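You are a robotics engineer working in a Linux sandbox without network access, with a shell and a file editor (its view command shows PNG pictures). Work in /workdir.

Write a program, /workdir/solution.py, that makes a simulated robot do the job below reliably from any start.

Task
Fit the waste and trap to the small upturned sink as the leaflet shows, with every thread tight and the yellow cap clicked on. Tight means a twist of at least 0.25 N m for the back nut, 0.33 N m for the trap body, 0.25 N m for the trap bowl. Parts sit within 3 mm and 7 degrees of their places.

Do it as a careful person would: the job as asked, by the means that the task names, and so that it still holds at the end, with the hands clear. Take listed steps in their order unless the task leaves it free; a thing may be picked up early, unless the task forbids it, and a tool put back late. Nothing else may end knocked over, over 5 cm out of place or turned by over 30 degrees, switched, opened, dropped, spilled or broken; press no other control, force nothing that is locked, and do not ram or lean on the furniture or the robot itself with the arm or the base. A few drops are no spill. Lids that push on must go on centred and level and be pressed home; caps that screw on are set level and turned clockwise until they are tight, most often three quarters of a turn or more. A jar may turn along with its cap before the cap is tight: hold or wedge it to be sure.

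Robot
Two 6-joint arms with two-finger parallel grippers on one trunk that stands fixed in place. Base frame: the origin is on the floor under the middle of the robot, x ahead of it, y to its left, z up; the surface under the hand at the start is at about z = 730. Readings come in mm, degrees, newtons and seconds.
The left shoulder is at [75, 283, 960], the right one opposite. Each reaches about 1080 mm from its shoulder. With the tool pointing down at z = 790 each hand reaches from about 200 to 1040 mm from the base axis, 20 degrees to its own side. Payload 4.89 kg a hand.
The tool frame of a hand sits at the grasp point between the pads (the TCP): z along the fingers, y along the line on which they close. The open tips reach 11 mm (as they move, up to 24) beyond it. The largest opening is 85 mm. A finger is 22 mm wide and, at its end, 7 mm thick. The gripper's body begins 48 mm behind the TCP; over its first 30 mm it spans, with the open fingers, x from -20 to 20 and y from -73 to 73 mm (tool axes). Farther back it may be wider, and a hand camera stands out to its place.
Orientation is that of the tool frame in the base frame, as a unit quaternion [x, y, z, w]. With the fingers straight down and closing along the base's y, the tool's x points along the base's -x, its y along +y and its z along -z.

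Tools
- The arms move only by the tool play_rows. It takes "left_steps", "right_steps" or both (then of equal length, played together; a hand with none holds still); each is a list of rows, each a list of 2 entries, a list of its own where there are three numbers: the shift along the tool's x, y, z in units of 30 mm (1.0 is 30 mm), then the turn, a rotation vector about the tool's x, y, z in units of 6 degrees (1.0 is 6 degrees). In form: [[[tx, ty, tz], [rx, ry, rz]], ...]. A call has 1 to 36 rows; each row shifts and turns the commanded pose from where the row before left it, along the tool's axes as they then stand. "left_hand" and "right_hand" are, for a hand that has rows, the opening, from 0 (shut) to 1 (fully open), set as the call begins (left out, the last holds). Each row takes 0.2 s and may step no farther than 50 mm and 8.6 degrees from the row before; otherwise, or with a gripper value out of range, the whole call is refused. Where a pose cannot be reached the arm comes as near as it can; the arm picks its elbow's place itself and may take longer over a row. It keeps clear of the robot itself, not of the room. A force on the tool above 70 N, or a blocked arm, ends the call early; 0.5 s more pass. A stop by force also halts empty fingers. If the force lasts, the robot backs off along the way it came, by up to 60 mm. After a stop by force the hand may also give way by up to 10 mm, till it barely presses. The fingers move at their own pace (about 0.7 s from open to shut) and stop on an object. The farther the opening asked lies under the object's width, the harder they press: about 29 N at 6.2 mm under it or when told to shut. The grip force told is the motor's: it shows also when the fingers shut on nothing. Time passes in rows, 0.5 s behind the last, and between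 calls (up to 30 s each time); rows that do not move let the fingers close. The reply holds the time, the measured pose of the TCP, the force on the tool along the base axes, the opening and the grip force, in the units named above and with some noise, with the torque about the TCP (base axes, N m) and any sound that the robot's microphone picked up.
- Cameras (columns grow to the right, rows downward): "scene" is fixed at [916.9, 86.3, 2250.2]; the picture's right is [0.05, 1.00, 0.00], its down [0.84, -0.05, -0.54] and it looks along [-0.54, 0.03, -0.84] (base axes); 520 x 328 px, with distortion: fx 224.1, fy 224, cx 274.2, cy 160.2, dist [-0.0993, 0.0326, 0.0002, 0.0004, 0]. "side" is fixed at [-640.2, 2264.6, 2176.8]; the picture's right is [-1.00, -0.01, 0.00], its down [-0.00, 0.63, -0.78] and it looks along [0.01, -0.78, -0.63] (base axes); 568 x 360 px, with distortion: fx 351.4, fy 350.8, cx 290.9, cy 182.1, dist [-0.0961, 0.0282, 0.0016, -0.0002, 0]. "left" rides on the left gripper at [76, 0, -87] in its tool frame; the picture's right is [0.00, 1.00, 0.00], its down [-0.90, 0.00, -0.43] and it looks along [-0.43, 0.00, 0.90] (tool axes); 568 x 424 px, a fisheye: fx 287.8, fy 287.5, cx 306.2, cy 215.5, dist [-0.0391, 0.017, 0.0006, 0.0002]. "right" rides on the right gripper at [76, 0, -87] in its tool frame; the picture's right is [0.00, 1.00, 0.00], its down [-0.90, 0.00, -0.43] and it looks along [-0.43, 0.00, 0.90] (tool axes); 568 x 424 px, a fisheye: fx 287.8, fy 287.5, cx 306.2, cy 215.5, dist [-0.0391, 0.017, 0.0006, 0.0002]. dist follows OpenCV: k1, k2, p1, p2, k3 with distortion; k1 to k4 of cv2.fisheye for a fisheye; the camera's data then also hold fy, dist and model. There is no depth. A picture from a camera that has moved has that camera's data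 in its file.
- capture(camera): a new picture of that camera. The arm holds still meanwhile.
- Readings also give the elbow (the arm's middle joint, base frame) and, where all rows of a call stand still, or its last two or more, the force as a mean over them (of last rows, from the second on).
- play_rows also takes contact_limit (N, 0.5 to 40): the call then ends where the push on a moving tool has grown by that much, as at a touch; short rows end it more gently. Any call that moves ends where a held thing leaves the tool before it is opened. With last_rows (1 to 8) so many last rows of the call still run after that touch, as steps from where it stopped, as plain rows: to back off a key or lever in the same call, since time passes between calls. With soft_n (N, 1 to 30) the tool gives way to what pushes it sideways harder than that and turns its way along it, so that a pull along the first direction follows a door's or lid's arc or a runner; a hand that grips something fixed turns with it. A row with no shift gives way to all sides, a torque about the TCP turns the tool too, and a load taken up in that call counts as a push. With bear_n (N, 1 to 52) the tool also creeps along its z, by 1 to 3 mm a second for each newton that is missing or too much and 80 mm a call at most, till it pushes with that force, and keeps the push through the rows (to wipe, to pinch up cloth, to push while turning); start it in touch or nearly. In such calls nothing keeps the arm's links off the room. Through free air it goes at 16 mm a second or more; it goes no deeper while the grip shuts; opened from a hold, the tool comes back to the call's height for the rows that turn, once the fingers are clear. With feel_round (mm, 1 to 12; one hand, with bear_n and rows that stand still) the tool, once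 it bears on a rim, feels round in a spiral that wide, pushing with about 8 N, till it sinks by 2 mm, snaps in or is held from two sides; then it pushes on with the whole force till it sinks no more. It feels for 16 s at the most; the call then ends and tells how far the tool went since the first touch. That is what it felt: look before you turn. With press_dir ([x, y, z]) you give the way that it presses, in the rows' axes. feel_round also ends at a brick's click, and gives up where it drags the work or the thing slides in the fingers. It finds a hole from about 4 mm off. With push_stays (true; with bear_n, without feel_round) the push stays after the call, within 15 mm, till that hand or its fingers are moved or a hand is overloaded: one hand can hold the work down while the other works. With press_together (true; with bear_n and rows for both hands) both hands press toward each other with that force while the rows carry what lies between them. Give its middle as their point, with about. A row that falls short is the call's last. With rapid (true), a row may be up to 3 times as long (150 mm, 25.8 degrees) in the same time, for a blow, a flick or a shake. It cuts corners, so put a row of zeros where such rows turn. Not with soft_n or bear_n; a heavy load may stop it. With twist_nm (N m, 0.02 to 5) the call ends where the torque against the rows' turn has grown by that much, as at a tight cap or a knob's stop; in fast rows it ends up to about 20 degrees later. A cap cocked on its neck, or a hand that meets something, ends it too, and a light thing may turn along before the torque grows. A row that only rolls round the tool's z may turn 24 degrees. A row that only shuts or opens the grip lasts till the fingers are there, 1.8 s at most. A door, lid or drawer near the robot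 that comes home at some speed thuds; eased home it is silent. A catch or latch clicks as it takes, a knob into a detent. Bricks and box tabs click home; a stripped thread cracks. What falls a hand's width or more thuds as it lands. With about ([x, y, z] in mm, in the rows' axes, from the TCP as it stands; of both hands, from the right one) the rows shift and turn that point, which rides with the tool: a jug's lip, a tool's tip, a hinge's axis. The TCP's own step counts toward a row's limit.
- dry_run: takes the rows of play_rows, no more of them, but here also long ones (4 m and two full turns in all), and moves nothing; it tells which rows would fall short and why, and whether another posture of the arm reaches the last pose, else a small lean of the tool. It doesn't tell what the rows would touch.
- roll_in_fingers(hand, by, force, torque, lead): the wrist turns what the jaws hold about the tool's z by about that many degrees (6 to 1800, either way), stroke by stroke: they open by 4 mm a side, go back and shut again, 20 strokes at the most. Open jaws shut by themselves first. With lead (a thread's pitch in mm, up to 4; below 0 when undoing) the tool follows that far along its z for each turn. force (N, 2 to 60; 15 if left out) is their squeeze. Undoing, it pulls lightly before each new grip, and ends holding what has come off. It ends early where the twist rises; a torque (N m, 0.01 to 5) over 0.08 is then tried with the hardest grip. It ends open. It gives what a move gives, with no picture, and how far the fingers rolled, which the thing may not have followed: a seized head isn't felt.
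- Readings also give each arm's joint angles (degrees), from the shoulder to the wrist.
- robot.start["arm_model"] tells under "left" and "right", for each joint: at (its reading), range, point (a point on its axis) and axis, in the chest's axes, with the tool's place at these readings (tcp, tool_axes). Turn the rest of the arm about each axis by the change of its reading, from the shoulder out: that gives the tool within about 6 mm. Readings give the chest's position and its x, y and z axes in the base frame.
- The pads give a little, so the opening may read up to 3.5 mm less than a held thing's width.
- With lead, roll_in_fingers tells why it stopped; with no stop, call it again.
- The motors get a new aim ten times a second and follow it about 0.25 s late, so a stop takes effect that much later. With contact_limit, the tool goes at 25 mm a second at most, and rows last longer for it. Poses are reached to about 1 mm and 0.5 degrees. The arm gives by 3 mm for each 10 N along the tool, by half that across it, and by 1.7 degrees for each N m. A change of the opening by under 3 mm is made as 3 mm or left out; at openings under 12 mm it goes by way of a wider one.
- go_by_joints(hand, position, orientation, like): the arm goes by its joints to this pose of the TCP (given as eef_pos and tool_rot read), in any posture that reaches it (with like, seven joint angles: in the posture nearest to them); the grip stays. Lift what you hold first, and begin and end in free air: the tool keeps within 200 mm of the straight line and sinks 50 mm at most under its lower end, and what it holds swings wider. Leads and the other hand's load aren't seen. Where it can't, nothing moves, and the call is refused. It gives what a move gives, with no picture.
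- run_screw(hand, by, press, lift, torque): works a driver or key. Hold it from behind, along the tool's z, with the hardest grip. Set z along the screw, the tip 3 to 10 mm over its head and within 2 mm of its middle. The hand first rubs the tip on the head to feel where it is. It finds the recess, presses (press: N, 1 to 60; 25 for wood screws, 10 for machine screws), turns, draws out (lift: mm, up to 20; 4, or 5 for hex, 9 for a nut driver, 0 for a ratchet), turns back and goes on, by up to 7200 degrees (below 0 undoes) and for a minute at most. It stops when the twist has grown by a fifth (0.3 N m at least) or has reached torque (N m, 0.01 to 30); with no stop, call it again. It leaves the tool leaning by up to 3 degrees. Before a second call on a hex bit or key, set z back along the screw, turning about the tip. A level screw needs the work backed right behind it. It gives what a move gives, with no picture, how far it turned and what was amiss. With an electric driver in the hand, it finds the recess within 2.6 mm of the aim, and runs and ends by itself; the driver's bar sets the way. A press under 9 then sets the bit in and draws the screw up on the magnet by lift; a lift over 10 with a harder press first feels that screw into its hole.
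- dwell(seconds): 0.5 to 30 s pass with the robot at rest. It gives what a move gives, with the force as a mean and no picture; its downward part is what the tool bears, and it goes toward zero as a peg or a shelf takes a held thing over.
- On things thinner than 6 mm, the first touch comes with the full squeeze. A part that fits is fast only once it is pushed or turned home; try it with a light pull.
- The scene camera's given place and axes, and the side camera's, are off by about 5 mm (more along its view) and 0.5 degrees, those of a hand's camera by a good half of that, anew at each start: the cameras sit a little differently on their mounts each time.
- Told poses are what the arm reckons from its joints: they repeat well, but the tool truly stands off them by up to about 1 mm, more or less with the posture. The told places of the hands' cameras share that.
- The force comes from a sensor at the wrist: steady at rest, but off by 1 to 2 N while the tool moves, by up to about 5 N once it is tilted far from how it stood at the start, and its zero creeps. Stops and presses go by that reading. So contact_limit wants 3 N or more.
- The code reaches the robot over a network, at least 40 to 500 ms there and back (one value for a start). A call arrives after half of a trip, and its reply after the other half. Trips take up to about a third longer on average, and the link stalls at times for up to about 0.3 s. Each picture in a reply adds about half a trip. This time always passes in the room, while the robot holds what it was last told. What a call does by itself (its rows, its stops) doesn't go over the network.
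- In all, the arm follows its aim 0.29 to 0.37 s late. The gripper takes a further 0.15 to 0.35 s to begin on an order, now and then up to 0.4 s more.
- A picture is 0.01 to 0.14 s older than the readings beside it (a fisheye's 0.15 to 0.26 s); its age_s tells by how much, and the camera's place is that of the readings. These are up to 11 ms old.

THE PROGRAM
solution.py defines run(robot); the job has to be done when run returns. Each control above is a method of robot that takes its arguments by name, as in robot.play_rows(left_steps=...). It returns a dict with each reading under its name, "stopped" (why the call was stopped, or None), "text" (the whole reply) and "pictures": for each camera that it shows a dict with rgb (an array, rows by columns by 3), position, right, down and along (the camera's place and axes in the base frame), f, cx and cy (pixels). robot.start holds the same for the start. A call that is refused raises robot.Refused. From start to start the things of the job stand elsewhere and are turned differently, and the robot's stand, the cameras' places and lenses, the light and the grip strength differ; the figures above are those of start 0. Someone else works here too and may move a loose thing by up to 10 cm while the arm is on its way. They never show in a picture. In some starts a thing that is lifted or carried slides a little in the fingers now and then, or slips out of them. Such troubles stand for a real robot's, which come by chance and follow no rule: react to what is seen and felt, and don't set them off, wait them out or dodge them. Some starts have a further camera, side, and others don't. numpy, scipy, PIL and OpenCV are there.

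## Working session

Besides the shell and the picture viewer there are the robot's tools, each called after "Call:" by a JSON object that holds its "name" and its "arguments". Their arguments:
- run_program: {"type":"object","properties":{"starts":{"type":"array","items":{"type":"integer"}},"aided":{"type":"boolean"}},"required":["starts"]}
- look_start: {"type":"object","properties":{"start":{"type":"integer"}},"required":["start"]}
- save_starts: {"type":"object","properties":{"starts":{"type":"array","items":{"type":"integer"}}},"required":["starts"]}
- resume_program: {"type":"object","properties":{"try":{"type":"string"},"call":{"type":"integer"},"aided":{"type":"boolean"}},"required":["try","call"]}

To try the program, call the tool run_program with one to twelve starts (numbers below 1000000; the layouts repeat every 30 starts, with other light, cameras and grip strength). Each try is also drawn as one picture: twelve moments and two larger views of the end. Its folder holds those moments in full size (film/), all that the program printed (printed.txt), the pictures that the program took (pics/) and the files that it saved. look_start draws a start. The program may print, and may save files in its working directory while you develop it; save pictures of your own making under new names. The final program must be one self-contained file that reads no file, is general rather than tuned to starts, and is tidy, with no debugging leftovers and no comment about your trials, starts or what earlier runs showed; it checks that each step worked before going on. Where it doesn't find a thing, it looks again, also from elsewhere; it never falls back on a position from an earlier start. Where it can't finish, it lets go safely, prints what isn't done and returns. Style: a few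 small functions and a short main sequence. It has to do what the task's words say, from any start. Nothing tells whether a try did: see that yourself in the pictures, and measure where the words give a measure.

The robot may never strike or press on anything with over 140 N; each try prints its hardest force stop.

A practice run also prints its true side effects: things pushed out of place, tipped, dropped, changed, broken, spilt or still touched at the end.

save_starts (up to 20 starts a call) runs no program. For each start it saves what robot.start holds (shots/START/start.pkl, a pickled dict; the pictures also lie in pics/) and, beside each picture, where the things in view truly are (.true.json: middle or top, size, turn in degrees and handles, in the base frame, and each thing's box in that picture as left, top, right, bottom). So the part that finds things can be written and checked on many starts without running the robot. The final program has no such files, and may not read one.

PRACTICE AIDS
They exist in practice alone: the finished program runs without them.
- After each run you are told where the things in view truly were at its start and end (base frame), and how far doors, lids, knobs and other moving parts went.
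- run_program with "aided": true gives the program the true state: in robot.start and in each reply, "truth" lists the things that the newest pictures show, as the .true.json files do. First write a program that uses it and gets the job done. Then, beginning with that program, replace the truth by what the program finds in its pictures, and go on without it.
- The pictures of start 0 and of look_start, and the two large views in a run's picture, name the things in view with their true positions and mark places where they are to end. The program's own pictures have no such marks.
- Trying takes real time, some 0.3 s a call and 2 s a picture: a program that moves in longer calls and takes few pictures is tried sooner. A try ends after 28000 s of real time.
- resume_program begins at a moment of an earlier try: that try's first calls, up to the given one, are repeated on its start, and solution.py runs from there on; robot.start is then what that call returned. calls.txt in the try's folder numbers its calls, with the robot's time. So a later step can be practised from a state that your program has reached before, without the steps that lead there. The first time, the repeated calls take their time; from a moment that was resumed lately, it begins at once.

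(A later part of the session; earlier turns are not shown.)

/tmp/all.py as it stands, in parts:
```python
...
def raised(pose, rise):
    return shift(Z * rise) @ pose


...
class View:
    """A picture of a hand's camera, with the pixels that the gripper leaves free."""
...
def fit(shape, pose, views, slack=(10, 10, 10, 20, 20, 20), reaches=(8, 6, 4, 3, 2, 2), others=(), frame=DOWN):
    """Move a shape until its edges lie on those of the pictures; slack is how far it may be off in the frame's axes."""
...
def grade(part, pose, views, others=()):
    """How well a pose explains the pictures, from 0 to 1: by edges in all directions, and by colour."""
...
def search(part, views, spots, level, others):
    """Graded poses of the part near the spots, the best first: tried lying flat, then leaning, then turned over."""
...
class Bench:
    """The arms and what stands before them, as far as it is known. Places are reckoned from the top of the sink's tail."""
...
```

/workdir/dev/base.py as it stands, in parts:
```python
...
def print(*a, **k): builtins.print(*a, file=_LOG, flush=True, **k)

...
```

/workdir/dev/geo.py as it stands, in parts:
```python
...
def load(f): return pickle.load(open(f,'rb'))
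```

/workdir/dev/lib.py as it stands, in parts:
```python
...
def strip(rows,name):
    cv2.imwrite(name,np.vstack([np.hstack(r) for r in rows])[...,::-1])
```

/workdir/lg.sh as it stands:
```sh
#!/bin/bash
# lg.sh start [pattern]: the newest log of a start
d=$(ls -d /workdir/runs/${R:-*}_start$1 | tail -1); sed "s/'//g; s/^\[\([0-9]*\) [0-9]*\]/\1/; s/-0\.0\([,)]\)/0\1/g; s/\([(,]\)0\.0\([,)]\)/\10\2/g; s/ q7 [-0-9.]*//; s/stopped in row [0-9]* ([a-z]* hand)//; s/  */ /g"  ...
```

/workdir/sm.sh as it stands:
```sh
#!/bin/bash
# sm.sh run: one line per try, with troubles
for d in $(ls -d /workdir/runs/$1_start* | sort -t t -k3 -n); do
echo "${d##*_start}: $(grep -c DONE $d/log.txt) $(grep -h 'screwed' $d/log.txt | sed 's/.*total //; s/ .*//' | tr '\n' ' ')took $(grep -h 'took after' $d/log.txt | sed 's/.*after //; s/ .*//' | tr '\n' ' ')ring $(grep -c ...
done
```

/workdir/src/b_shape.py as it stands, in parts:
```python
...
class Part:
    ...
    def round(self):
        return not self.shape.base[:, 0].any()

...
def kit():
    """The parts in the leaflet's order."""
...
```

Call:
{"name": "run_program", "arguments": {"starts": [118,97,105,114,91,92,93,94,95,96,100,102], "aided": true}}

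```text
start 118: the program ran to its end; ended at 1313 s after 628 calls; force stops 0; side effects: none; picture: runs/066_start118/film.png
truly, at the start (base frame, mm): rubber washer middle [370.0, 220.0, 751.0], turned -90.0 degrees; overflow collar middle [492.0, 235.0, 751.0], turned 17.0 degrees; rubber washer middle [370.0, 305.0, 751.0], turned -90.0 degrees; tail seal middle [614.0, 206.0, 745.0], turned 27.0 degrees; dip tube middle [444.0, -337.0, 744.0], turned 176.0 degrees; trap seal middle [570.0, -150.0, 751.0], turned -90.0 degrees; back nut middle [515.0, 392.0, 737.0], turned 33.0 degrees; trap body middle [337.0, -276.0, 766.0], turned 120.0 degrees; trap bowl middle [440.0, -152.0, 764.0], turned 162.0 degrees; blanking cap middle [436.0, -245.0, 749.0], turned 31.0 degrees; small upturned sink middle [470.0, 35.0, 811.0], turned -90.0 degrees; waste leaflet middle [803.0, 59.0, 863.0], turned -100.0 degrees; wooden parts board middle [470.0, 35.0, 742.0], turned -90.0 degrees
truly, at the end (base frame, mm): rubber washer middle [471.0, 37.0, 847.0], turned -124.0 degrees; overflow collar middle [471.0, 21.0, 834.0], turned -91.0 degrees; rubber washer middle [471.0, 36.0, 820.0], turned -122.0 degrees; tail seal middle [471.0, 37.0, 880.0], turned 26.0 degrees; dip tube middle [471.0, 36.0, 925.0], turned 157.0 degrees; trap seal middle [471.0, 36.0, 924.0], turned 88.0 degrees; back nut middle [471.0, 36.0, 857.0], turned -125.0 degrees; trap body middle [471.0, 40.0, 903.0], turned -89.0 degrees; trap bowl middle [471.0, 36.0, 951.0], turned -9.0 degrees; blanking cap middle [471.0, 94.0, 930.0], turned -28.0 degrees

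start 97: the program ran to its end; ended at 1734 s after 831 calls; force stops 0; side effects: none; picture: runs/066_start97/film.png
truly, at the start (base frame, mm): rubber washer middle [370.0, 220.0, 751.0], turned -90.0 degrees; overflow collar middle [484.0, 220.0, 751.0], turned -159.0 degrees; rubber washer middle [370.0, 305.0, 751.0], turned -90.0 degrees; tail seal middle [616.0, 256.0, 745.0], turned -115.0 degrees; dip tube middle [656.0, -245.0, 744.0], turned -97.0 degrees; trap seal middle [570.0, -150.0, 751.0], turned -90.0 degrees; back nut middle [515.0, 341.0, 747.0], turned -12.0 degrees; trap body middle [347.0, -183.0, 767.0], turned 61.0 degrees; trap bowl middle [475.0, -150.0, 764.0], turned -90.0 degrees; blanking cap middle [448.0, -323.0, 739.0], turned 90.0 degrees; small upturned sink middle [470.0, 35.0, 811.0], turned -90.0 degrees; waste leaflet middle [778.0, 6.0, 863.0], turned -89.0 degrees; wooden parts board middle [470.0, 35.0, 742.0], turned -90.0 degrees
truly, at the end (base frame, mm): rubber washer middle [466.0, 37.0, 847.0], turned -35.0 degrees; overflow collar middle [465.0, 21.0, 834.0], turned -92.0 degrees; rubber washer middle [465.0, 36.0, 820.0], turned 177.0 degrees; tail seal middle [465.0, 36.0, 880.0], turned -123.0 degrees; dip tube middle [465.0, 37.0, 925.0], turned -46.0 degrees; trap seal middle [466.0, 36.0, 924.0], turned -105.0 degrees; back nut middle [465.0, 36.0, 857.0], turned 107.0 degrees; trap body middle [465.0, 40.0, 903.0], turned -88.0 degrees; trap bowl middle [465.0, 36.0, 951.0], turned 86.0 degrees; blanking cap middle [464.0, 94.0, 930.0], turned -4.0 degrees

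start 105: the program ran to its end; ended at 1434 s after 665 calls; force stops 0; side effects: none; picture: runs/066_start105/film.png
truly, at the start (base frame, mm): rubber washer middle [470.0, 220.0, 751.0], turned -90.0 degrees; overflow collar middle [581.0, 220.0, 751.0], turned 0.0 degrees; rubber washer middle [470.0, 305.0, 751.0], turned -90.0 degrees; tail seal middle [676.0, 223.0, 745.0], turned 93.0 degrees; dip tube middle [473.0, -347.0, 744.0], turned -2.0 degrees; trap seal middle [670.0, -150.0, 751.0], turned -90.0 degrees; back nut middle [571.0, 400.0, 737.0], turned 32.0 degrees; trap body middle [470.0, -190.0, 773.0], turned -90.0 degrees; trap bowl middle [594.0, -312.0, 759.0], turned -176.0 degrees; blanking cap middle [762.0, -196.0, 739.0], turned -91.0 degrees; small upturned sink middle [570.0, 35.0, 811.0], turned -90.0 degrees; wooden parts board middle [570.0, 35.0, 742.0], turned -90.0 degrees
truly, at the end (base frame, mm): rubber washer middle [576.0, 40.0, 820.0], turned -79.0 degrees; overflow collar middle [574.0, 25.0, 834.0], turned -95.0 degrees; rubber washer middle [576.0, 41.0, 847.0], turned -99.0 degrees; tail seal middle [576.0, 41.0, 880.0], turned 88.0 degrees; dip tube middle [576.0, 41.0, 925.0], turned 65.0 degrees; trap seal middle [575.0, 41.0, 924.0], turned -14.0 degrees; back nut middle [575.0, 41.0, 857.0], turned -166.0 degrees; trap body middle [575.0, 44.0, 903.0], turned -92.0 degrees; trap bowl middle [575.0, 41.0, 951.0], turned 102.0 degrees; blanking cap middle [577.0, 99.0, 930.0], turned -32.0 degrees

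start 114: the program ran to its end; ended at 1338 s after 664 calls; force stops 0; side effects: none; picture: runs/066_start114/film.png
truly, at the start (base frame, mm): rubber washer middle [520.0, 70.0, 751.0], turned -90.0 degrees; overflow collar middle [683.0, 83.0, 751.0], turned -18.0 degrees; rubber washer middle [520.0, 155.0, 751.0], turned -90.0 degrees; tail seal middle [768.0, 84.0, 745.0], turned -17.0 degrees; dip tube middle [551.0, -315.0, 775.0], turned -159.0 degrees; trap seal middle [720.0, -300.0, 751.0], turned -90.0 degrees; back nut middle [671.0, 235.0, 737.0], turned -20.0 degrees; trap body middle [592.0, -469.0, 760.0], turned 8.0 degrees; trap bowl middle [640.0, -358.0, 764.0], turned -160.0 degrees; blanking cap middle [510.0, -456.0, 741.0], turned 174.0 degrees; small upturned sink middle [620.0, -115.0, 811.0], turned -90.0 degrees; wooden parts board middle [620.0, -115.0, 742.0], turned -90.0 degrees
truly, at the end (base frame, mm): rubber washer middle [618.0, -119.0, 820.0], turned -94.0 degrees; overflow collar middle [618.0, -133.0, 834.0], turned -93.0 degrees; rubber washer middle [618.0, -118.0, 847.0], turned -51.0 degrees; tail seal middle [619.0, -119.0, 880.0], turned -18.0 degrees; dip tube middle [618.0, -118.0, 925.0], turned -157.0 degrees; trap seal middle [618.0, -118.0, 924.0], turned 87.0 degrees; back nut middle [618.0, -118.0, 857.0], turned 165.0 degrees; trap body middle [618.0, -115.0, 903.0], turned -92.0 degrees; trap bowl middle [618.0, -118.0, 951.0], turned 14.0 degrees; blanking cap middle [620.0, -60.0, 930.0], turned -58.0 degrees

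start 91: the program ran to its end; ended at 1451 s after 639 calls; force stops 0; side effects: none; picture: runs/066_start91/film.png
truly, at the start (base frame, mm): rubber washer middle [520.0, 220.0, 751.0], turned -90.0 degrees; overflow collar middle [631.0, 220.0, 751.0], turned 0.0 degrees; rubber washer middle [520.0, 305.0, 751.0], turned -90.0 degrees; tail seal middle [765.0, 231.0, 745.0], turned 100.0 degrees; dip tube middle [753.0, -237.0, 775.0], turned -111.0 degrees; trap seal middle [720.0, -150.0, 751.0], turned -90.0 degrees; back nut middle [563.0, 396.0, 737.0], turned 13.0 degrees; trap body middle [475.0, -263.0, 766.0], turned -90.0 degrees; trap bowl middle [644.0, -234.0, 764.0], turned 175.0 degrees; blanking cap middle [570.0, -283.0, 749.0], turned 148.0 degrees; small upturned sink middle [620.0, 35.0, 811.0], turned -90.0 degrees; wooden parts board middle [620.0, 35.0, 742.0], turned -90.0 degrees
truly, at the end (base frame, mm): rubber washer middle [619.0, 38.0, 847.0], turned 27.0 degrees; overflow collar middle [619.0, 22.0, 834.0], turned -89.0 degrees; rubber washer middle [619.0, 38.0, 820.0], turned -46.0 degrees; tail seal middle [619.0, 37.0, 880.0], turned 104.0 degrees; dip tube middle [619.0, 38.0, 925.0], turned -112.0 degrees; trap seal middle [619.0, 38.0, 924.0], turned -157.0 degrees; back nut middle [619.0, 38.0, 857.0], turned 82.0 degrees; trap body middle [619.0, 41.0, 903.0], turned -90.0 degrees; trap bowl middle [619.0, 38.0, 951.0], turned 5.0 degrees; blanking cap middle [619.0, 96.0, 930.0], turned 88.0 degrees

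start 92: the program ran to its end; ended at 1345 s after 651 calls; force stops 0; side effects: none; picture: runs/066_start92/film.png
truly, at the start (base frame, mm): rubber washer middle [370.0, 120.0, 751.0], turned -90.0 degrees; overflow collar middle [481.0, 120.0, 751.0], turned 0.0 degrees; rubber washer middle [370.0, 205.0, 751.0], turned -90.0 degrees; tail seal middle [571.0, 120.0, 745.0], turned -2.0 degrees; dip tube middle [352.0, -436.0, 744.0], turned -180.0 degrees; trap seal middle [570.0, -250.0, 751.0], turned -90.0 degrees; back nut middle [489.0, 283.0, 742.0], turned -28.0 degrees; trap body middle [370.0, -290.0, 773.0], turned -90.0 degrees; trap bowl middle [475.0, -250.0, 764.0], turned -90.0 degrees; blanking cap middle [511.0, -402.0, 739.0], turned -90.0 degrees; small upturned sink middle [470.0, -65.0, 811.0], turned -90.0 degrees; wooden parts board middle [470.0, -65.0, 742.0], turned -90.0 degrees; waste leaflet middle [798.0, -100.0, 863.0], turned -73.0 degrees
truly, at the end (base frame, mm): rubber washer middle [469.0, -60.0, 847.0], turned -94.0 degrees; overflow collar middle [470.0, -77.0, 834.0], turned -91.0 degrees; rubber washer middle [469.0, -60.0, 820.0], turned -74.0 degrees; tail seal middle [469.0, -61.0, 880.0], turned -5.0 degrees; dip tube middle [470.0, -61.0, 925.0], turned -114.0 degrees; trap seal middle [470.0, -61.0, 924.0], turned -94.0 degrees; back nut middle [470.0, -61.0, 857.0], turned -6.0 degrees; trap body middle [469.0, -57.0, 903.0], turned -88.0 degrees; trap bowl middle [470.0, -61.0, 951.0], turned 99.0 degrees; blanking cap middle [468.0, -3.0, 930.0], turned 62.0 degrees

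start 93: the program ran to its end; ended at 1473 s after 697 calls; force stops 0; side effects: none; picture: runs/066_start93/film.png
truly, at the start (base frame, mm): rubber washer middle [470.0, 120.0, 751.0], turned -90.0 degrees; overflow collar middle [591.0, 138.0, 751.0], turned -88.0 degrees; rubber washer middle [470.0, 205.0, 751.0], turned -90.0 degrees; tail seal middle [661.0, 114.0, 745.0], turned 43.0 degrees; dip tube middle [752.0, -140.0, 754.0], turned -20.0 degrees; trap seal middle [670.0, -250.0, 751.0], turned -90.0 degrees; back nut middle [633.0, 251.0, 747.0], turned 26.0 degrees; trap body middle [457.0, -271.0, 767.0], turned -180.0 degrees; trap bowl middle [571.0, -371.0, 764.0], turned 11.0 degrees; blanking cap middle [637.0, -384.0, 749.0], turned -8.0 degrees; small upturned sink middle [570.0, -65.0, 811.0], turned -90.0 degrees; wooden parts board middle [570.0, -65.0, 742.0], turned -90.0 degrees; waste leaflet middle [876.0, -148.0, 863.0], turned -94.0 degrees
truly, at the end (base frame, mm): rubber washer middle [570.0, -63.0, 820.0], turned -167.0 degrees; overflow collar middle [570.0, -79.0, 834.0], turned -92.0 degrees; rubber washer middle [570.0, -62.0, 847.0], turned -82.0 degrees; tail seal middle [570.0, -62.0, 880.0], turned 57.0 degrees; dip tube middle [570.0, -63.0, 925.0], turned 21.0 degrees; trap seal middle [570.0, -62.0, 924.0], turned 143.0 degrees; back nut middle [570.0, -62.0, 857.0], turned 145.0 degrees; trap body middle [570.0, -59.0, 903.0], turned -89.0 degrees; trap bowl middle [570.0, -62.0, 951.0], turned -175.0 degrees; blanking cap middle [569.0, -4.0, 930.0], turned 53.0 degrees

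start 94: the program ran to its end; ended at 4580 s after 1696 calls; force stops 0; side effects: waste trap on the floor; picture: runs/066_start94/film.png
truly, at the start (base frame, mm): rubber washer middle [320.0, 220.0, 751.0], turned -90.0 degrees; overflow collar middle [431.0, 220.0, 751.0], turned 0.0 degrees; rubber washer middle [320.0, 305.0, 751.0], turned -90.0 degrees; tail seal middle [528.0, 232.0, 745.0], turned 86.0 degrees; dip tube middle [541.0, -279.0, 775.0], turned -2.0 degrees; trap seal middle [520.0, -150.0, 751.0], turned -90.0 degrees; back nut middle [454.0, 341.0, 747.0], turned 73.0 degrees; trap body middle [400.0, -286.0, 766.0], turned 102.0 degrees; trap bowl middle [262.0, -186.0, 762.0], turned -13.0 degrees; blanking cap middle [467.0, -320.0, 739.0], turned -170.0 degrees; small upturned sink middle [420.0, 35.0, 811.0], turned -90.0 degrees; waste leaflet middle [747.0, 27.0, 863.0], turned -106.0 degrees; wooden parts board middle [420.0, 35.0, 742.0], turned -90.0 degrees
truly, at the end (base frame, mm): rubber washer middle [428.0, 89.0, 847.0], turned -18.0 degrees; overflow collar middle [428.0, 72.0, 834.0], turned -90.0 degrees; rubber washer middle [428.0, 89.0, 820.0], turned -92.0 degrees; tail seal middle [429.0, 89.0, 880.0], turned -149.0 degrees; dip tube middle [541.0, -278.0, 775.0], turned -2.0 degrees; trap seal middle [520.0, -149.0, 751.0], turned -90.0 degrees; back nut middle [428.0, 89.0, 857.0], turned -167.0 degrees; trap body middle [301.0, 106.0, 27.0], turned -113.0 degrees; trap bowl middle [261.0, -186.0, 762.0], turned -12.0 degrees; blanking cap middle [467.0, -320.0, 739.0], turned -170.0 degrees; small upturned sink middle [428.0, 89.0, 811.0], turned -90.0 degrees
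Not fitted: trap body, dip tube, trap seal, trap bowl, yellow cap (the trap body was not found).

start 95: the program ran to its end; ended at 1529 s after 697 calls; force stops 0; side effects: none; picture: runs/066_start95/film.png
truly, at the start (base frame, mm): rubber washer middle [420.0, 170.0, 751.0], turned -90.0 degrees; overflow collar middle [531.0, 170.0, 751.0], turned 0.0 degrees; rubber washer middle [420.0, 255.0, 751.0], turned -90.0 degrees; tail seal middle [652.0, 171.0, 745.0], turned -56.0 degrees; dip tube middle [667.0, -293.0, 775.0], turned 40.0 degrees; trap seal middle [620.0, -200.0, 751.0], turned -90.0 degrees; back nut middle [533.0, 312.0, 745.0], turned -14.0 degrees; trap body middle [437.0, -367.0, 760.0], turned 4.0 degrees; trap bowl middle [626.0, -369.0, 754.0], turned 129.0 degrees; blanking cap middle [534.0, -259.0, 749.0], turned 96.0 degrees; small upturned sink middle [520.0, -15.0, 811.0], turned -90.0 degrees; waste leaflet middle [815.0, 27.0, 863.0], turned -88.0 degrees; wooden parts board middle [520.0, -15.0, 742.0], turned -90.0 degrees
truly, at the end (base frame, mm): rubber washer middle [520.0, -15.0, 847.0], turned -142.0 degrees; overflow collar middle [520.0, -30.0, 834.0], turned -93.0 degrees; rubber washer middle [520.0, -14.0, 820.0], turned -4.0 degrees; tail seal middle [520.0, -15.0, 880.0], turned -60.0 degrees; dip tube middle [520.0, -15.0, 925.0], turned 39.0 degrees; trap seal middle [520.0, -14.0, 924.0], turned 13.0 degrees; back nut middle [520.0, -14.0, 857.0], turned -166.0 degrees; trap body middle [520.0, -11.0, 903.0], turned -89.0 degrees; trap bowl middle [520.0, -15.0, 951.0], turned -40.0 degrees; blanking cap middle [519.0, 43.0, 930.0], turned 37.0 degrees

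start 96: the program ran to its end; ended at 1626 s after 690 calls; force stops 0; side effects: none; picture: runs/066_start96/film.png
truly, at the start (base frame, mm): rubber washer middle [470.0, 220.0, 751.0], turned -90.0 degrees; overflow collar middle [581.0, 220.0, 751.0], turned 0.0 degrees; rubber washer middle [470.0, 305.0, 751.0], turned -90.0 degrees; tail seal middle [702.0, 259.0, 745.0], turned 7.0 degrees; dip tube middle [594.0, -280.0, 775.0], turned 3.0 degrees; trap seal middle [670.0, -150.0, 751.0], turned -90.0 degrees; back nut middle [662.0, 350.0, 747.0], turned 166.0 degrees; trap body middle [460.0, -188.0, 767.0], turned -157.0 degrees; trap bowl middle [556.0, -170.0, 764.0], turned 0.0 degrees; blanking cap middle [643.0, -308.0, 739.0], turned -36.0 degrees; small upturned sink middle [570.0, 35.0, 811.0], turned -90.0 degrees; waste leaflet middle [856.0, -25.0, 863.0], turned -91.0 degrees; wooden parts board middle [570.0, 35.0, 742.0], turned -90.0 degrees
truly, at the end (base frame, mm): rubber washer middle [573.0, 39.0, 820.0], turned -110.0 degrees; overflow collar middle [575.0, 23.0, 834.0], turned -85.0 degrees; rubber washer middle [574.0, 39.0, 847.0], turned -65.0 degrees; tail seal middle [574.0, 39.0, 880.0], turned 11.0 degrees; dip tube middle [574.0, 38.0, 925.0], turned 0.0 degrees; trap seal middle [574.0, 38.0, 924.0], turned 44.0 degrees; back nut middle [573.0, 39.0, 857.0], turned -67.0 degrees; trap body middle [574.0, 42.0, 903.0], turned -94.0 degrees; trap bowl middle [573.0, 39.0, 951.0], turned -174.0 degrees; blanking cap middle [578.0, 97.0, 930.0], turned 55.0 degrees

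start 100: the program ran to its end; ended at 1583 s after 721 calls; force stops 0; side effects: none; picture: runs/066_start100/film.png
truly, at the start (base frame, mm): rubber washer middle [520.0, 220.0, 751.0], turned -90.0 degrees; overflow collar middle [659.0, 242.0, 751.0], turned 32.0 degrees; rubber washer middle [520.0, 305.0, 751.0], turned -90.0 degrees; tail seal middle [747.0, 215.0, 745.0], turned 154.0 degrees; dip tube middle [805.0, -359.0, 744.0], turned -106.0 degrees; trap seal middle [720.0, -150.0, 751.0], turned -90.0 degrees; back nut middle [609.0, 359.0, 746.0], turned -166.0 degrees; trap body middle [505.0, -254.0, 767.0], turned 144.0 degrees; trap bowl middle [642.0, -310.0, 759.0], turned -102.0 degrees; blanking cap middle [599.0, -166.0, 749.0], turned -77.0 degrees; small upturned sink middle [620.0, 35.0, 811.0], turned -90.0 degrees; wooden parts board middle [620.0, 35.0, 742.0], turned -90.0 degrees; waste leaflet middle [924.0, 18.0, 863.0], turned -81.0 degrees
truly, at the end (base frame, mm): rubber washer middle [620.0, 42.0, 847.0], turned -84.0 degrees; overflow collar middle [619.0, 26.0, 834.0], turned -96.0 degrees; rubber washer middle [620.0, 42.0, 820.0], turned -125.0 degrees; tail seal middle [620.0, 42.0, 880.0], turned 144.0 degrees; dip tube middle [620.0, 42.0, 925.0], turned 173.0 degrees; trap seal middle [620.0, 42.0, 924.0], turned -61.0 degrees; back nut middle [620.0, 42.0, 857.0], turned 34.0 degrees; trap body middle [620.0, 45.0, 903.0], turned -93.0 degrees; trap bowl middle [620.0, 42.0, 951.0], turned 176.0 degrees; blanking cap middle [623.0, 100.0, 930.0], turned -21.0 degrees

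start 102: the program ran to its end; ended at 1434 s after 703 calls; force stops 0; side effects: none; picture: runs/066_start102/film.png
truly, at the start (base frame, mm): rubber washer middle [470.0, 170.0, 751.0], turned -90.0 degrees; overflow collar middle [581.0, 170.0, 751.0], turned 0.0 degrees; rubber washer middle [470.0, 255.0, 751.0], turned -90.0 degrees; tail seal middle [713.0, 164.0, 745.0], turned -65.0 degrees; dip tube middle [493.0, -396.0, 744.0], turned -179.0 degrees; trap seal middle [670.0, -200.0, 751.0], turned -90.0 degrees; back nut middle [621.0, 269.0, 747.0], turned 77.0 degrees; trap body middle [725.0, -375.0, 757.0], turned 172.0 degrees; trap bowl middle [587.0, -306.0, 764.0], turned 99.0 degrees; blanking cap middle [745.0, -103.0, 739.0], turned -138.0 degrees; small upturned sink middle [570.0, -15.0, 811.0], turned -90.0 degrees; wooden parts board middle [570.0, -15.0, 742.0], turned -90.0 degrees; waste leaflet middle [884.0, -20.0, 863.0], turned -98.0 degrees
truly, at the end (base frame, mm): rubber washer middle [572.0, -11.0, 820.0], turned -66.0 degrees; overflow collar middle [571.0, -26.0, 834.0], turned -95.0 degrees; rubber washer middle [572.0, -10.0, 847.0], turned -130.0 degrees; tail seal middle [572.0, -11.0, 880.0], turned -54.0 degrees; dip tube middle [572.0, -10.0, 925.0], turned 133.0 degrees; trap seal middle [571.0, -10.0, 924.0], turned 113.0 degrees; back nut middle [572.0, -10.0, 857.0], turned -169.0 degrees; trap body middle [572.0, -7.0, 903.0], turned -94.0 degrees; trap bowl middle [572.0, -10.0, 951.0], turned -86.0 degrees; blanking cap middle [576.0, 47.0, 930.0], turned -82.0 degrees
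```

```bash
cd /workdir; ./sm.sh 066 3
```

```text
91: 11 1090 1096 1089 took 6 6 6 ring 8 
92: 11 1096 1096 1092 took 6 6 6 ring 7 
93: 11 1097 1097 1098 took 6 6 6 ring 7 
94: 5 1093 took 6 ring 1 261 go stopped in row 1 (left hand): held thing left tool; c|277 pick_up stopped in row 4 (left hand): held thing left to|293 pick_up stopped in row 4 (left hand): held thing left to|
95: 11 1098 1094 1089 took 6 6 6 ring 10 
96: 11 1098 1100 1094 took 6 12 6 ring 5 646 take_hold yellow cap is no longer there w 36.7|
97: 11 1106 1098 1107 took 6 6 24 ring 7 
100: 11 1102 1098 1098 took 6 6 6 ring 11 
102: 11 1106 1098 1092 took 6 6 6 ring 8 281 pick_up stopped in row 4 (left hand): held thing left to|
105: 11 1099 1097 1091 took 6 6 6 ring 5 
114: 11 1094 1096 1089 took 6 6 6 ring 4 
118: 11 1094 1096 1095 took 6 6 6 ring 5 
```

```bash
cd /workdir; ./lg.sh 94 | awk '/DONE back nut/{f=1} f' | grep -v 'work moved' | grep -v survey | cut -c1-135 | head -75
```

```text
246 == DONE back nut
252 examine tail seal v67 0.66 (108.2,197.1,-136.5) t0 err(0,0.1,0) tt0 
254 plan seat_goals open 54 room 8.5 tilt 0 yaw -0 -> (1,1,2) tilt 0 yaw -0 room 4.0
260 picked w 18.4 (108.5,196.9,-111.5) t0 err(0.3,-0.1,1.0) tt0
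261 {} 10 (108.4,197.2,-59.6) F (-0.3,-0.1,-1.1) Tz -0.02 w 19.7 : the held t 
261 !! TROUBLE in go : the held thing left the tool; the commanded pose is now the measured one w 19.7
261 letting go (108.4,197.2,-80.6) t0 err(0.2,16.2,55.9) tt0 w 19.7
269 examine tail seal v71 0.67 (108.0,181.3,-136.5) t0 err(-0.2,0.4,0) tt0 
271 plan seat_goals open 54 room 8.5 tilt 0 yaw -0 -> (1,1,2) tilt 0 yaw -0 room 4.0
277 {} 4 (107.5,181.5,-91.1) F (-0.6,-0.6,-1.0) Tz -0.02 w 20.0 : the held t 
277 !! TROUBLE in pick_up : the held thing left the tool; the commanded pose is now the measured one w 20.0
277 letting go (107.5,181.5,-112.1) t0 err(0.3,-5.4,24.4) tt0 w 20.0
285 examine tail seal v75 0.67 (107.2,187.4,-136.5) t0 err(0,0.4,0) tt0 
287 plan seat_goals open 54 room 8.5 tilt 0 yaw 15 -> (1,1,2) tilt 0 yaw 0 room 4.0
293 {} 4 (107.0,188.2,-90.6) F (0.1,-0.4,-0.6) Tz -0.01 w 19.7 : the held t 
293 !! TROUBLE in pick_up : the held thing left the tool; the commanded pose is now the measured one w 19.7
293 letting go (107.0,188.2,-111.6) t0 err(-3.2,0.2,12.9) tt101 w 19.7
301 examine tail seal v79 0.55 (105.1,209.5,-136.5) t180 err(-0.1,-0.4,0) tt180 
301 plan seat_goals none
303 plan table_goals open 42 room 2.8 tilt 45 yaw -0 -> (110,200,-122) tilt 45 yaw -60 room 2.8
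309 picked w 18.9 (105.4,209.5,-111.4) t180 err(-1.8,-0.5,2.2) tt178
311 in hand v80 w 18.9 slid (0,0.0,0) (0,0.0,0) (110.1,199.6,-107.6) t90 err(0.9,-2.3,2.0) tt91
312 letting go (109.6,199.8,-121.7) t90 err(1.4,-2.2,0.9) tt89 w 19.2
320 examine tail seal v83 0.67 (123.2,186.9,-136.5) t0 err(0,-0.1,0) tt0 
322 plan seat_goals open 54 room 8.5 tilt 0 yaw 2 -> (1,1,2) tilt 0 yaw 0 room 4.0
327 {} 1 (123.0,186.0,-115.3) F (-1.1,-0.1,-0.1) Tz -0.02 w 21.6 : the held t 
328 picked w 21.6 (122.9,186.1,-111.7) t0 err(-0.3,0.1,-0.2) tt0
330 in hand v84 w 21.6 slid (0,0.0,0) (0,0.0,0) (0.6,0.7,19.4) t0 err(-0.6,-0.3,-0.1) tt0
331 letting go (1.4,0.5,3.3) t0 err(0.2,0.5,-0.2) tt0 w 21.6
339 examine tail seal v87 0.64 (1.3,0.6,-1.5) t0 err(0.1,0.6,0) tt0 mis(0.3,0,0.0,0)
339 == DONE tail seal
346 examine trap body v90 0.62 (-20.5,-319.0,-113.0) t89 y129 err(-0.2,0.7,1.3) tt89 ty102 
346 plan seat_goals none
348 plan table_goals open 58 room 7.0 tilt 34 yaw 11 -> (-30,-280,-109) tilt 55 yaw -60 room 7.4
354 picked w 47.5 (-20.4,-319.1,-88.0) t89 y130 err(-0.1,0.6,1.3) tt89 ty102
357 in hand v92 w 47.5 slid (-0.6,0,0.4) (0,1.1,0.2) (-30.1,-279.9,-93.8) t0 y58 err(1.2,1.8,-1.3) tt1 ty58
358 letting go (-29.5,-280.5,-109.7) t0 y59 err(0.9,1.2,-1.2) tt1 ty58 w 47.5
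366 examine trap body v95 0.57 (-31.1,-281.2,-109.0) t0 y58 err(-0.7,0.6,-0.5) tt0 ty58 
368 plan seat_goals open 70 room 8.4 tilt 0 yaw 58 -> (1,0,28) tilt 0 yaw -74 room 8.4
374 picked w 47.2 (-30.7,-280.4,-83.8) t0 y58 err(-1.3,-3.7,24.7) tt0 ty59
377 in hand v97 w 47.2 slid (-0.1,0,0.3) (0,0,0.2) (1.5,0.8,51.5) t0 y-74 err(-1.5,11.4,24.0) tt12 ty-73
386 bears (-0.2,-1.4,1.5) (-0.13,0.06,0.01)
396 bears (0.5,-5.3,11.5) (-0.25,-0.05,-0.01)
407 bears (0.1,-1.5,4.7) (0.05,0.08,0.01)
418 bears (-0.5,-2.5,5.1) (-0.02,0.26,0.04)
429 bears (0.3,0.2,6.0) (0.18,0.11,0.01)
439 bears (0.8,-1.2,3.0) (0.02,0.12,0.00)
439 mouth (-2.5,2.2)
441 {bear_n: 8, feel_round: 4} 2 (-1.2,-2.7,52.0) F (1.9,1.1,5.1) Tz -0.06 w 47.2 
489 !! TROUBLE in start_thread the thread of the trap body did not take w 47.2
489 letting go (-0.9,-2.3,28.8) t1 y-72 err(0,3.3,18.3) tt13 ty-72 w 47.2
497 examine trap body v100 0.16 NONE 
509 examine trap body v106 0.58 (-129.5,-133.1,-112.8) t90 y-36 err(0,0.3,1.4) tt90 ty-9 
509 plan seat_goals none
509 plan table_goals none
511 plan table_goals open 80 room 7.3 tilt 0 yaw -8 -> (-50,-240,-105) tilt 0 yaw -0 room 7.3
517 picked w 65.6 (-130.1,-133.1,-87.8) t90 y-36 err(-0.6,0.3,1.4) tt90 ty-9
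520 in hand v108 w 65.6 slid (-0.2,0,0.4) (0,0,-0.9) (-49.4,-239.2,-90.2) t90 y-28 err(0,0.8,1.0) tt90 ty-1
521 letting go (-49.3,-240.0,-104.0) t90 y-27 err(0.1,0,1.2) tt90 ty-1 w 65.6
529 examine trap body v111 0.65 (-46.5,-238.5,-112.4) t91 y-15 err(-0.3,-0.6,1.4) tt90 ty2 
529 plan seat_goals none
531 plan table_goals open 58 room 7.4 tilt 36 yaw 93 -> (-50,-240,-109) tilt 55 yaw 90 room 7.4
537 picked w 47.5 (-46.3,-239.4,-87.3) t90 y-15 err(0.9,-1.5,1.5) tt90 ty3
541 in hand v113 w 47.5 slid (-1.5,0,-0.2) (0,-0.1,-1.1) (-50.3,-240.1,-94.0) t0 y-17 err(1.0,-1.3,-0.4) tt0 ty-18
542 letting go (-49.7,-239.9,-109.2) t0 y-17 err(1.5,-1.0,-0.7) tt0 ty-18 w 47.5
550 examine trap body v116 0.57 (-51.4,-238.7,-109.0) t0 y-18 err(-0.1,0.2,-0.5) tt0 ty-18 
552 plan seat_goals open 70 room 8.4 tilt 0 yaw -18 -> (-5,6,28) tilt 0 yaw -73 room 8.4
558 picked w 54.8 (-51.7,-238.6,-83.8) t0 y-18 err(-0.5,1.2,-0.3) tt0 ty-18
561 in hand v118 w 54.8 slid (-0.6,0,-0.6) (0,-0.1,-0.6) (-5.7,5.2,51.1) t0 y-74 err(0.4,0.8,-0.4) tt0 ty-74
565 mouth (0,0.0)
614 !! TROUBLE in start_thread the thread of the trap body did not take w 54.8
614 letting go (-5.5,5.9,25.9) t0 y-73 err(0.5,0.6,-0.6) tt7 ty-74 w 54.8
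617 {} 8 (15.0,63.2,121.0) F (-0.5,0.2,-0.3) Tz 0.0 w 85.3 [heard: thud]
622 examine trap body v121 0.16 NONE 
634 examine trap body v127 0.29 NONE 
```

```bash
cd /workdir; ./lg.sh 94 | awk '$1>=330 && $1<=660' | grep -E 'work moved|\{|examine' | cut -c1-135 | head -30; grep -h 'picked' runs/06[036]*/log.txt | awk '{print $5}' | awk '$1>12 && $1<26' | sort -n | tr '\n' ' '; cd dev; cat > t36.py <<'E'
from lib import *
V={v['n']:v for v in load('/workdir/runs/066_start94/views.pkl')}
ims=[]
for n in (97,98,100,118,119,121):
    im=cv2.imdecode(V[n]['jpg'],-1); ims.append(np.clip(im[60:400,130:490]/np.percentile(im,99)*255,0,255).astype(np.uint8))
strip([ims[:3],ims[3:6]],'/tmp/w.png')
E
python3 t36.py
```

```text
339 work moved (0.2,-0.3) err (-0.1,0.5) sinkyaw -90 collar -88.7 true -90
339 work moved (0,0.0) err (-0.1,0.5) sinkyaw -90 collar -88.2 true -90
339 examine tail seal v87 0.64 (1.3,0.6,-1.5) t0 err(0.1,0.6,0) tt0 mis(0.3,0,0.0,0)
346 examine trap body v90 0.62 (-20.5,-319.0,-113.0) t89 y129 err(-0.2,0.7,1.3) tt89 ty102 
366 examine trap body v95 0.57 (-31.1,-281.2,-109.0) t0 y58 err(-0.7,0.6,-0.5) tt0 ty58 
441 {bear_n: 8, feel_round: 4} 2 (-1.2,-2.7,52.0) F (1.9,1.1,5.1) Tz -0.06 w 47.2 
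497 work moved (-6.5,5.3) err (-8.6,-45.3) sinkyaw -90 collar -87.0 true -90
497 examine trap body v100 0.16 NONE 
509 examine trap body v106 0.58 (-129.5,-133.1,-112.8) t90 y-36 err(0,0.3,1.4) tt90 ty-9 
529 examine trap body v111 0.65 (-46.5,-238.5,-112.4) t91 y-15 err(-0.3,-0.6,1.4) tt90 ty2 
550 examine trap body v116 0.57 (-51.4,-238.7,-109.0) t0 y-18 err(-0.1,0.2,-0.5) tt0 ty-18 
617 {} 8 (15.0,63.2,121.0) F (-0.5,0.2,-0.3) Tz 0.0 w 85.3 [heard: thud]
622 work moved (-12.0,-12.4) err (-25.6,-60.7) sinkyaw -90 collar -86.9 true -90
622 examine trap body v121 0.16 NONE 
634 examine trap body v127 0.29 NONE 
640 examine trap body v130 0.25 NONE 
646 examine trap body v133 0.26 NONE 
659 examine trap body v139 0.16 NONE 
18.4 18.9 20.4 20.8 21.1 21.2 21.3 21.3 21.3 21.5 21.5 21.5 21.6 21.6 21.6 21.6 21.6 21.6 21.6 21.6 21.6 21.6 21.6 21.6 21.6 21.6 21.6 21.6 21.6 21.6 21.6 21.6 21.6 21.6 21.6 21.6 21.7 21.7 21.8 21.8 21.8 21.9 21.9 21.9 21.9 21.9 21.9 21.9 21.9 21.9 21.9 21.9 21.9 21.9 21.9 21.9 22.0 22.0 22.0 22.0 22.0 22.0 22.0 22.0 22.0 22.0 22.0 22.0 22.0 22.0 22.0 22.0 22.0 22.0 22.0 22.0 22.0 22.1 22.1 22.1 22.1 22.1 22.1 22.4 22.4 22.4 22.4 22.4 22.4 22.4 22.4 22.4 22.4 22.6 
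```

View /tmp/w.png

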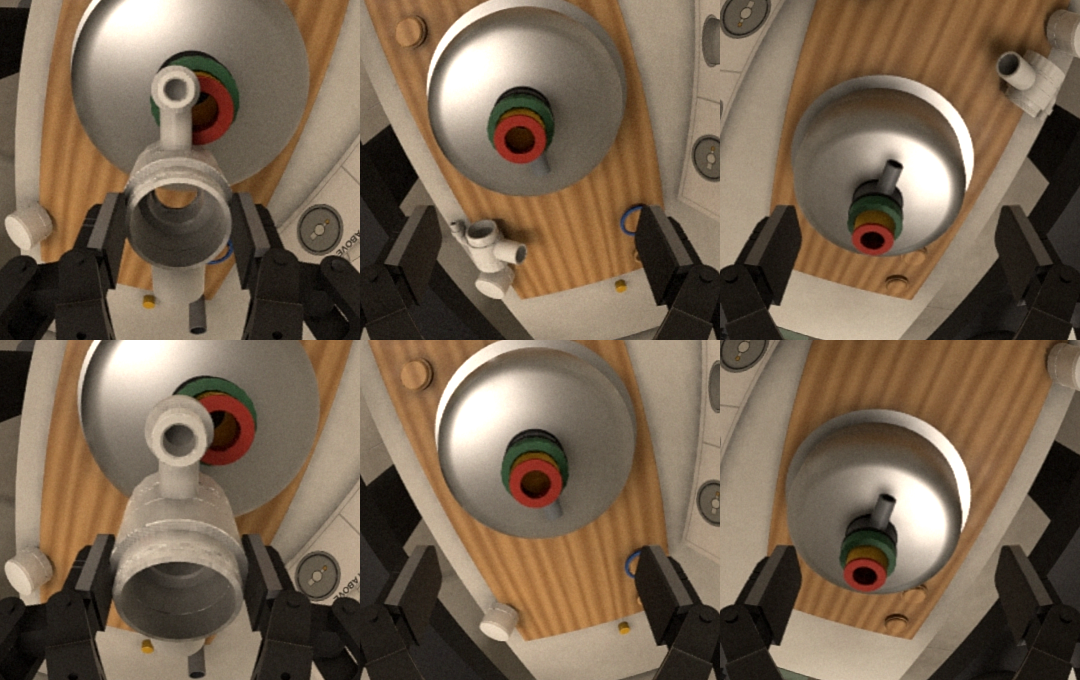

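```bash
cd /workdir; cat > dev/t37.py <<'E'
import re,glob,collections
from lib import *
from multiprocessing import Pool
def job(f):
    run=f.split('/')[-2]; out=[]; name=None
    V={v['n']:v for v in load(f'/workdir/runs/{run}/views.pkl')}
    b=Bench(_FakeRobot0) if 0 else None
    P={p.name:p for p in kit()}
    for l in open(f):
        m=re.search(r'examine ([a-z ]*) v',l)
        if m: name=m.group(1)
        m=re.search(r'in hand v(\d+) w ([0-9.]+).*err\(([^)]*)\)',l)
        if m and not P[name].soft:
            v=V[int(m.group(1))]; p=P[name]; pose=v['parts'][name]
            views=[View(dict(v['lens'],rgb=cv2.imdecode(v['jpg'],-1)),v['pose'],v['w'],v['mount'])]
            gs=[grade(p,fit(p.shape,raised(pose,-d),views,(1.5,0.1,1.5,0.2,3,2),(6,4,3,2,2),(),v['pose']),views) for d in (0,8,16,24)]
            out.append((name,run,v['n'],np.round(gs,2),m.group(3)))
    return out
R=sum(Pool(2).map(job,sorted(glob.glob('/workdir/runs/06[36]_start*/log.txt'))),[])
S=collections.defaultdict(list)
for r in R: S[r[0]].append(r)
for k,v in S.items():
    g=np.array([r[3] for r in v]); print(k,len(v),'low',np.sort(g[:,0])[:4],'med',np.median(g,0),'max ratio',np.sort(g[:,1:].max(1)/g[:,0])[-3:])
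for r in R:
    if norm(eval(r[4]))>3.5: print(r)
E
cd dev; OMP_NUM_THREADS=1 python3 t37.py
```

```text
lower washer 27 low [0.14 0.15 0.24 0.26] med [0.29 0.15 0.11 0.08] max ratio [0.59 0.64 0.71]
overflow collar 24 low [0.15 0.41 0.43 0.43] med [0.46 0.14 0.15 0.16] max ratio [0.48 0.5  3.2 ]
upper washer 24 low [0.22 0.22 0.26 0.27] med [0.29 0.14 0.12 0.11] max ratio [0.59 0.62 0.73]
back nut 24 low [0.42 0.43 0.44 0.46] med [0.5  0.17 0.19 0.1 ] max ratio [0.46 0.49 0.58]
trap body 53 low [0.17 0.18 0.23 0.25] med [0.34 0.23 0.21 0.18] max ratio [1.   1.07 1.24]
dip tube 40 low [0.11 0.19 0.2  0.2 ] med [0.28 0.15 0.14 0.15] max ratio [0.81 0.85 1.09]
trap bowl 24 low [0.21 0.25 0.27 0.27] med [0.37 0.21 0.21 0.23] max ratio [0.93 0.96 1.76]
yellow cap 35 low [0.05 0.07 0.08 0.09] med [0.19 0.07 0.11 0.11] max ratio [1.15 2.6  2.62]
('trap body', '063_start60', 141, array([0.38, 0.28, 0.22, 0.24]), '1.9,2.5,2.2')
('trap bowl', '063_start69', 149, array([0.25, 0.22, 0.21, 0.2 ]), '-2.5,-0.3,-5.1')
('dip tube', '063_start75', 94, array([0.46, 0.18, 0.15, 0.12]), '-0.2,-3.3,2.9')
('trap bowl', '063_start77', 120, array([0.21, 0.37, 0.25, 0.18]), '-1.8,-0.4,6.5')
('trap body', '063_start87', 84, array([0.33, 0.28, 0.22, 0.25]), '3.4,1.4,3.6')
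('overflow collar', '063_start88', 45, array([0.15, 0.48, 0.25, 0.1 ]), '-0.3,0.3,10.8')
('dip tube', '066_start102', 103, array([0.25, 0.18, 0.14, 0.12]), '-1.0,-2.4,2.4')
('trap body', '066_start91', 80, array([0.28, 0.2 , 0.2 , 0.19]), '3.9,-1.1,2.0')
('lower washer', '066_start94', 34, array([0.14, 0.08, 0.1 , 0.05]), '0.2,-0.2,-6.8')
('trap body', '066_start94', 97, array([0.17, 0.17, 0.21, 0.18]), '-1.5,11.4,24.0')
('trap body', '066_start95', 82, array([0.18, 0.15, 0.16, 0.16]), '-0.8,5.2,-0.4')
('trap body', '066_start96', 91, array([0.28, 0.29, 0.3 , 0.27]), '-0.1,-3.4,-1.5')
```

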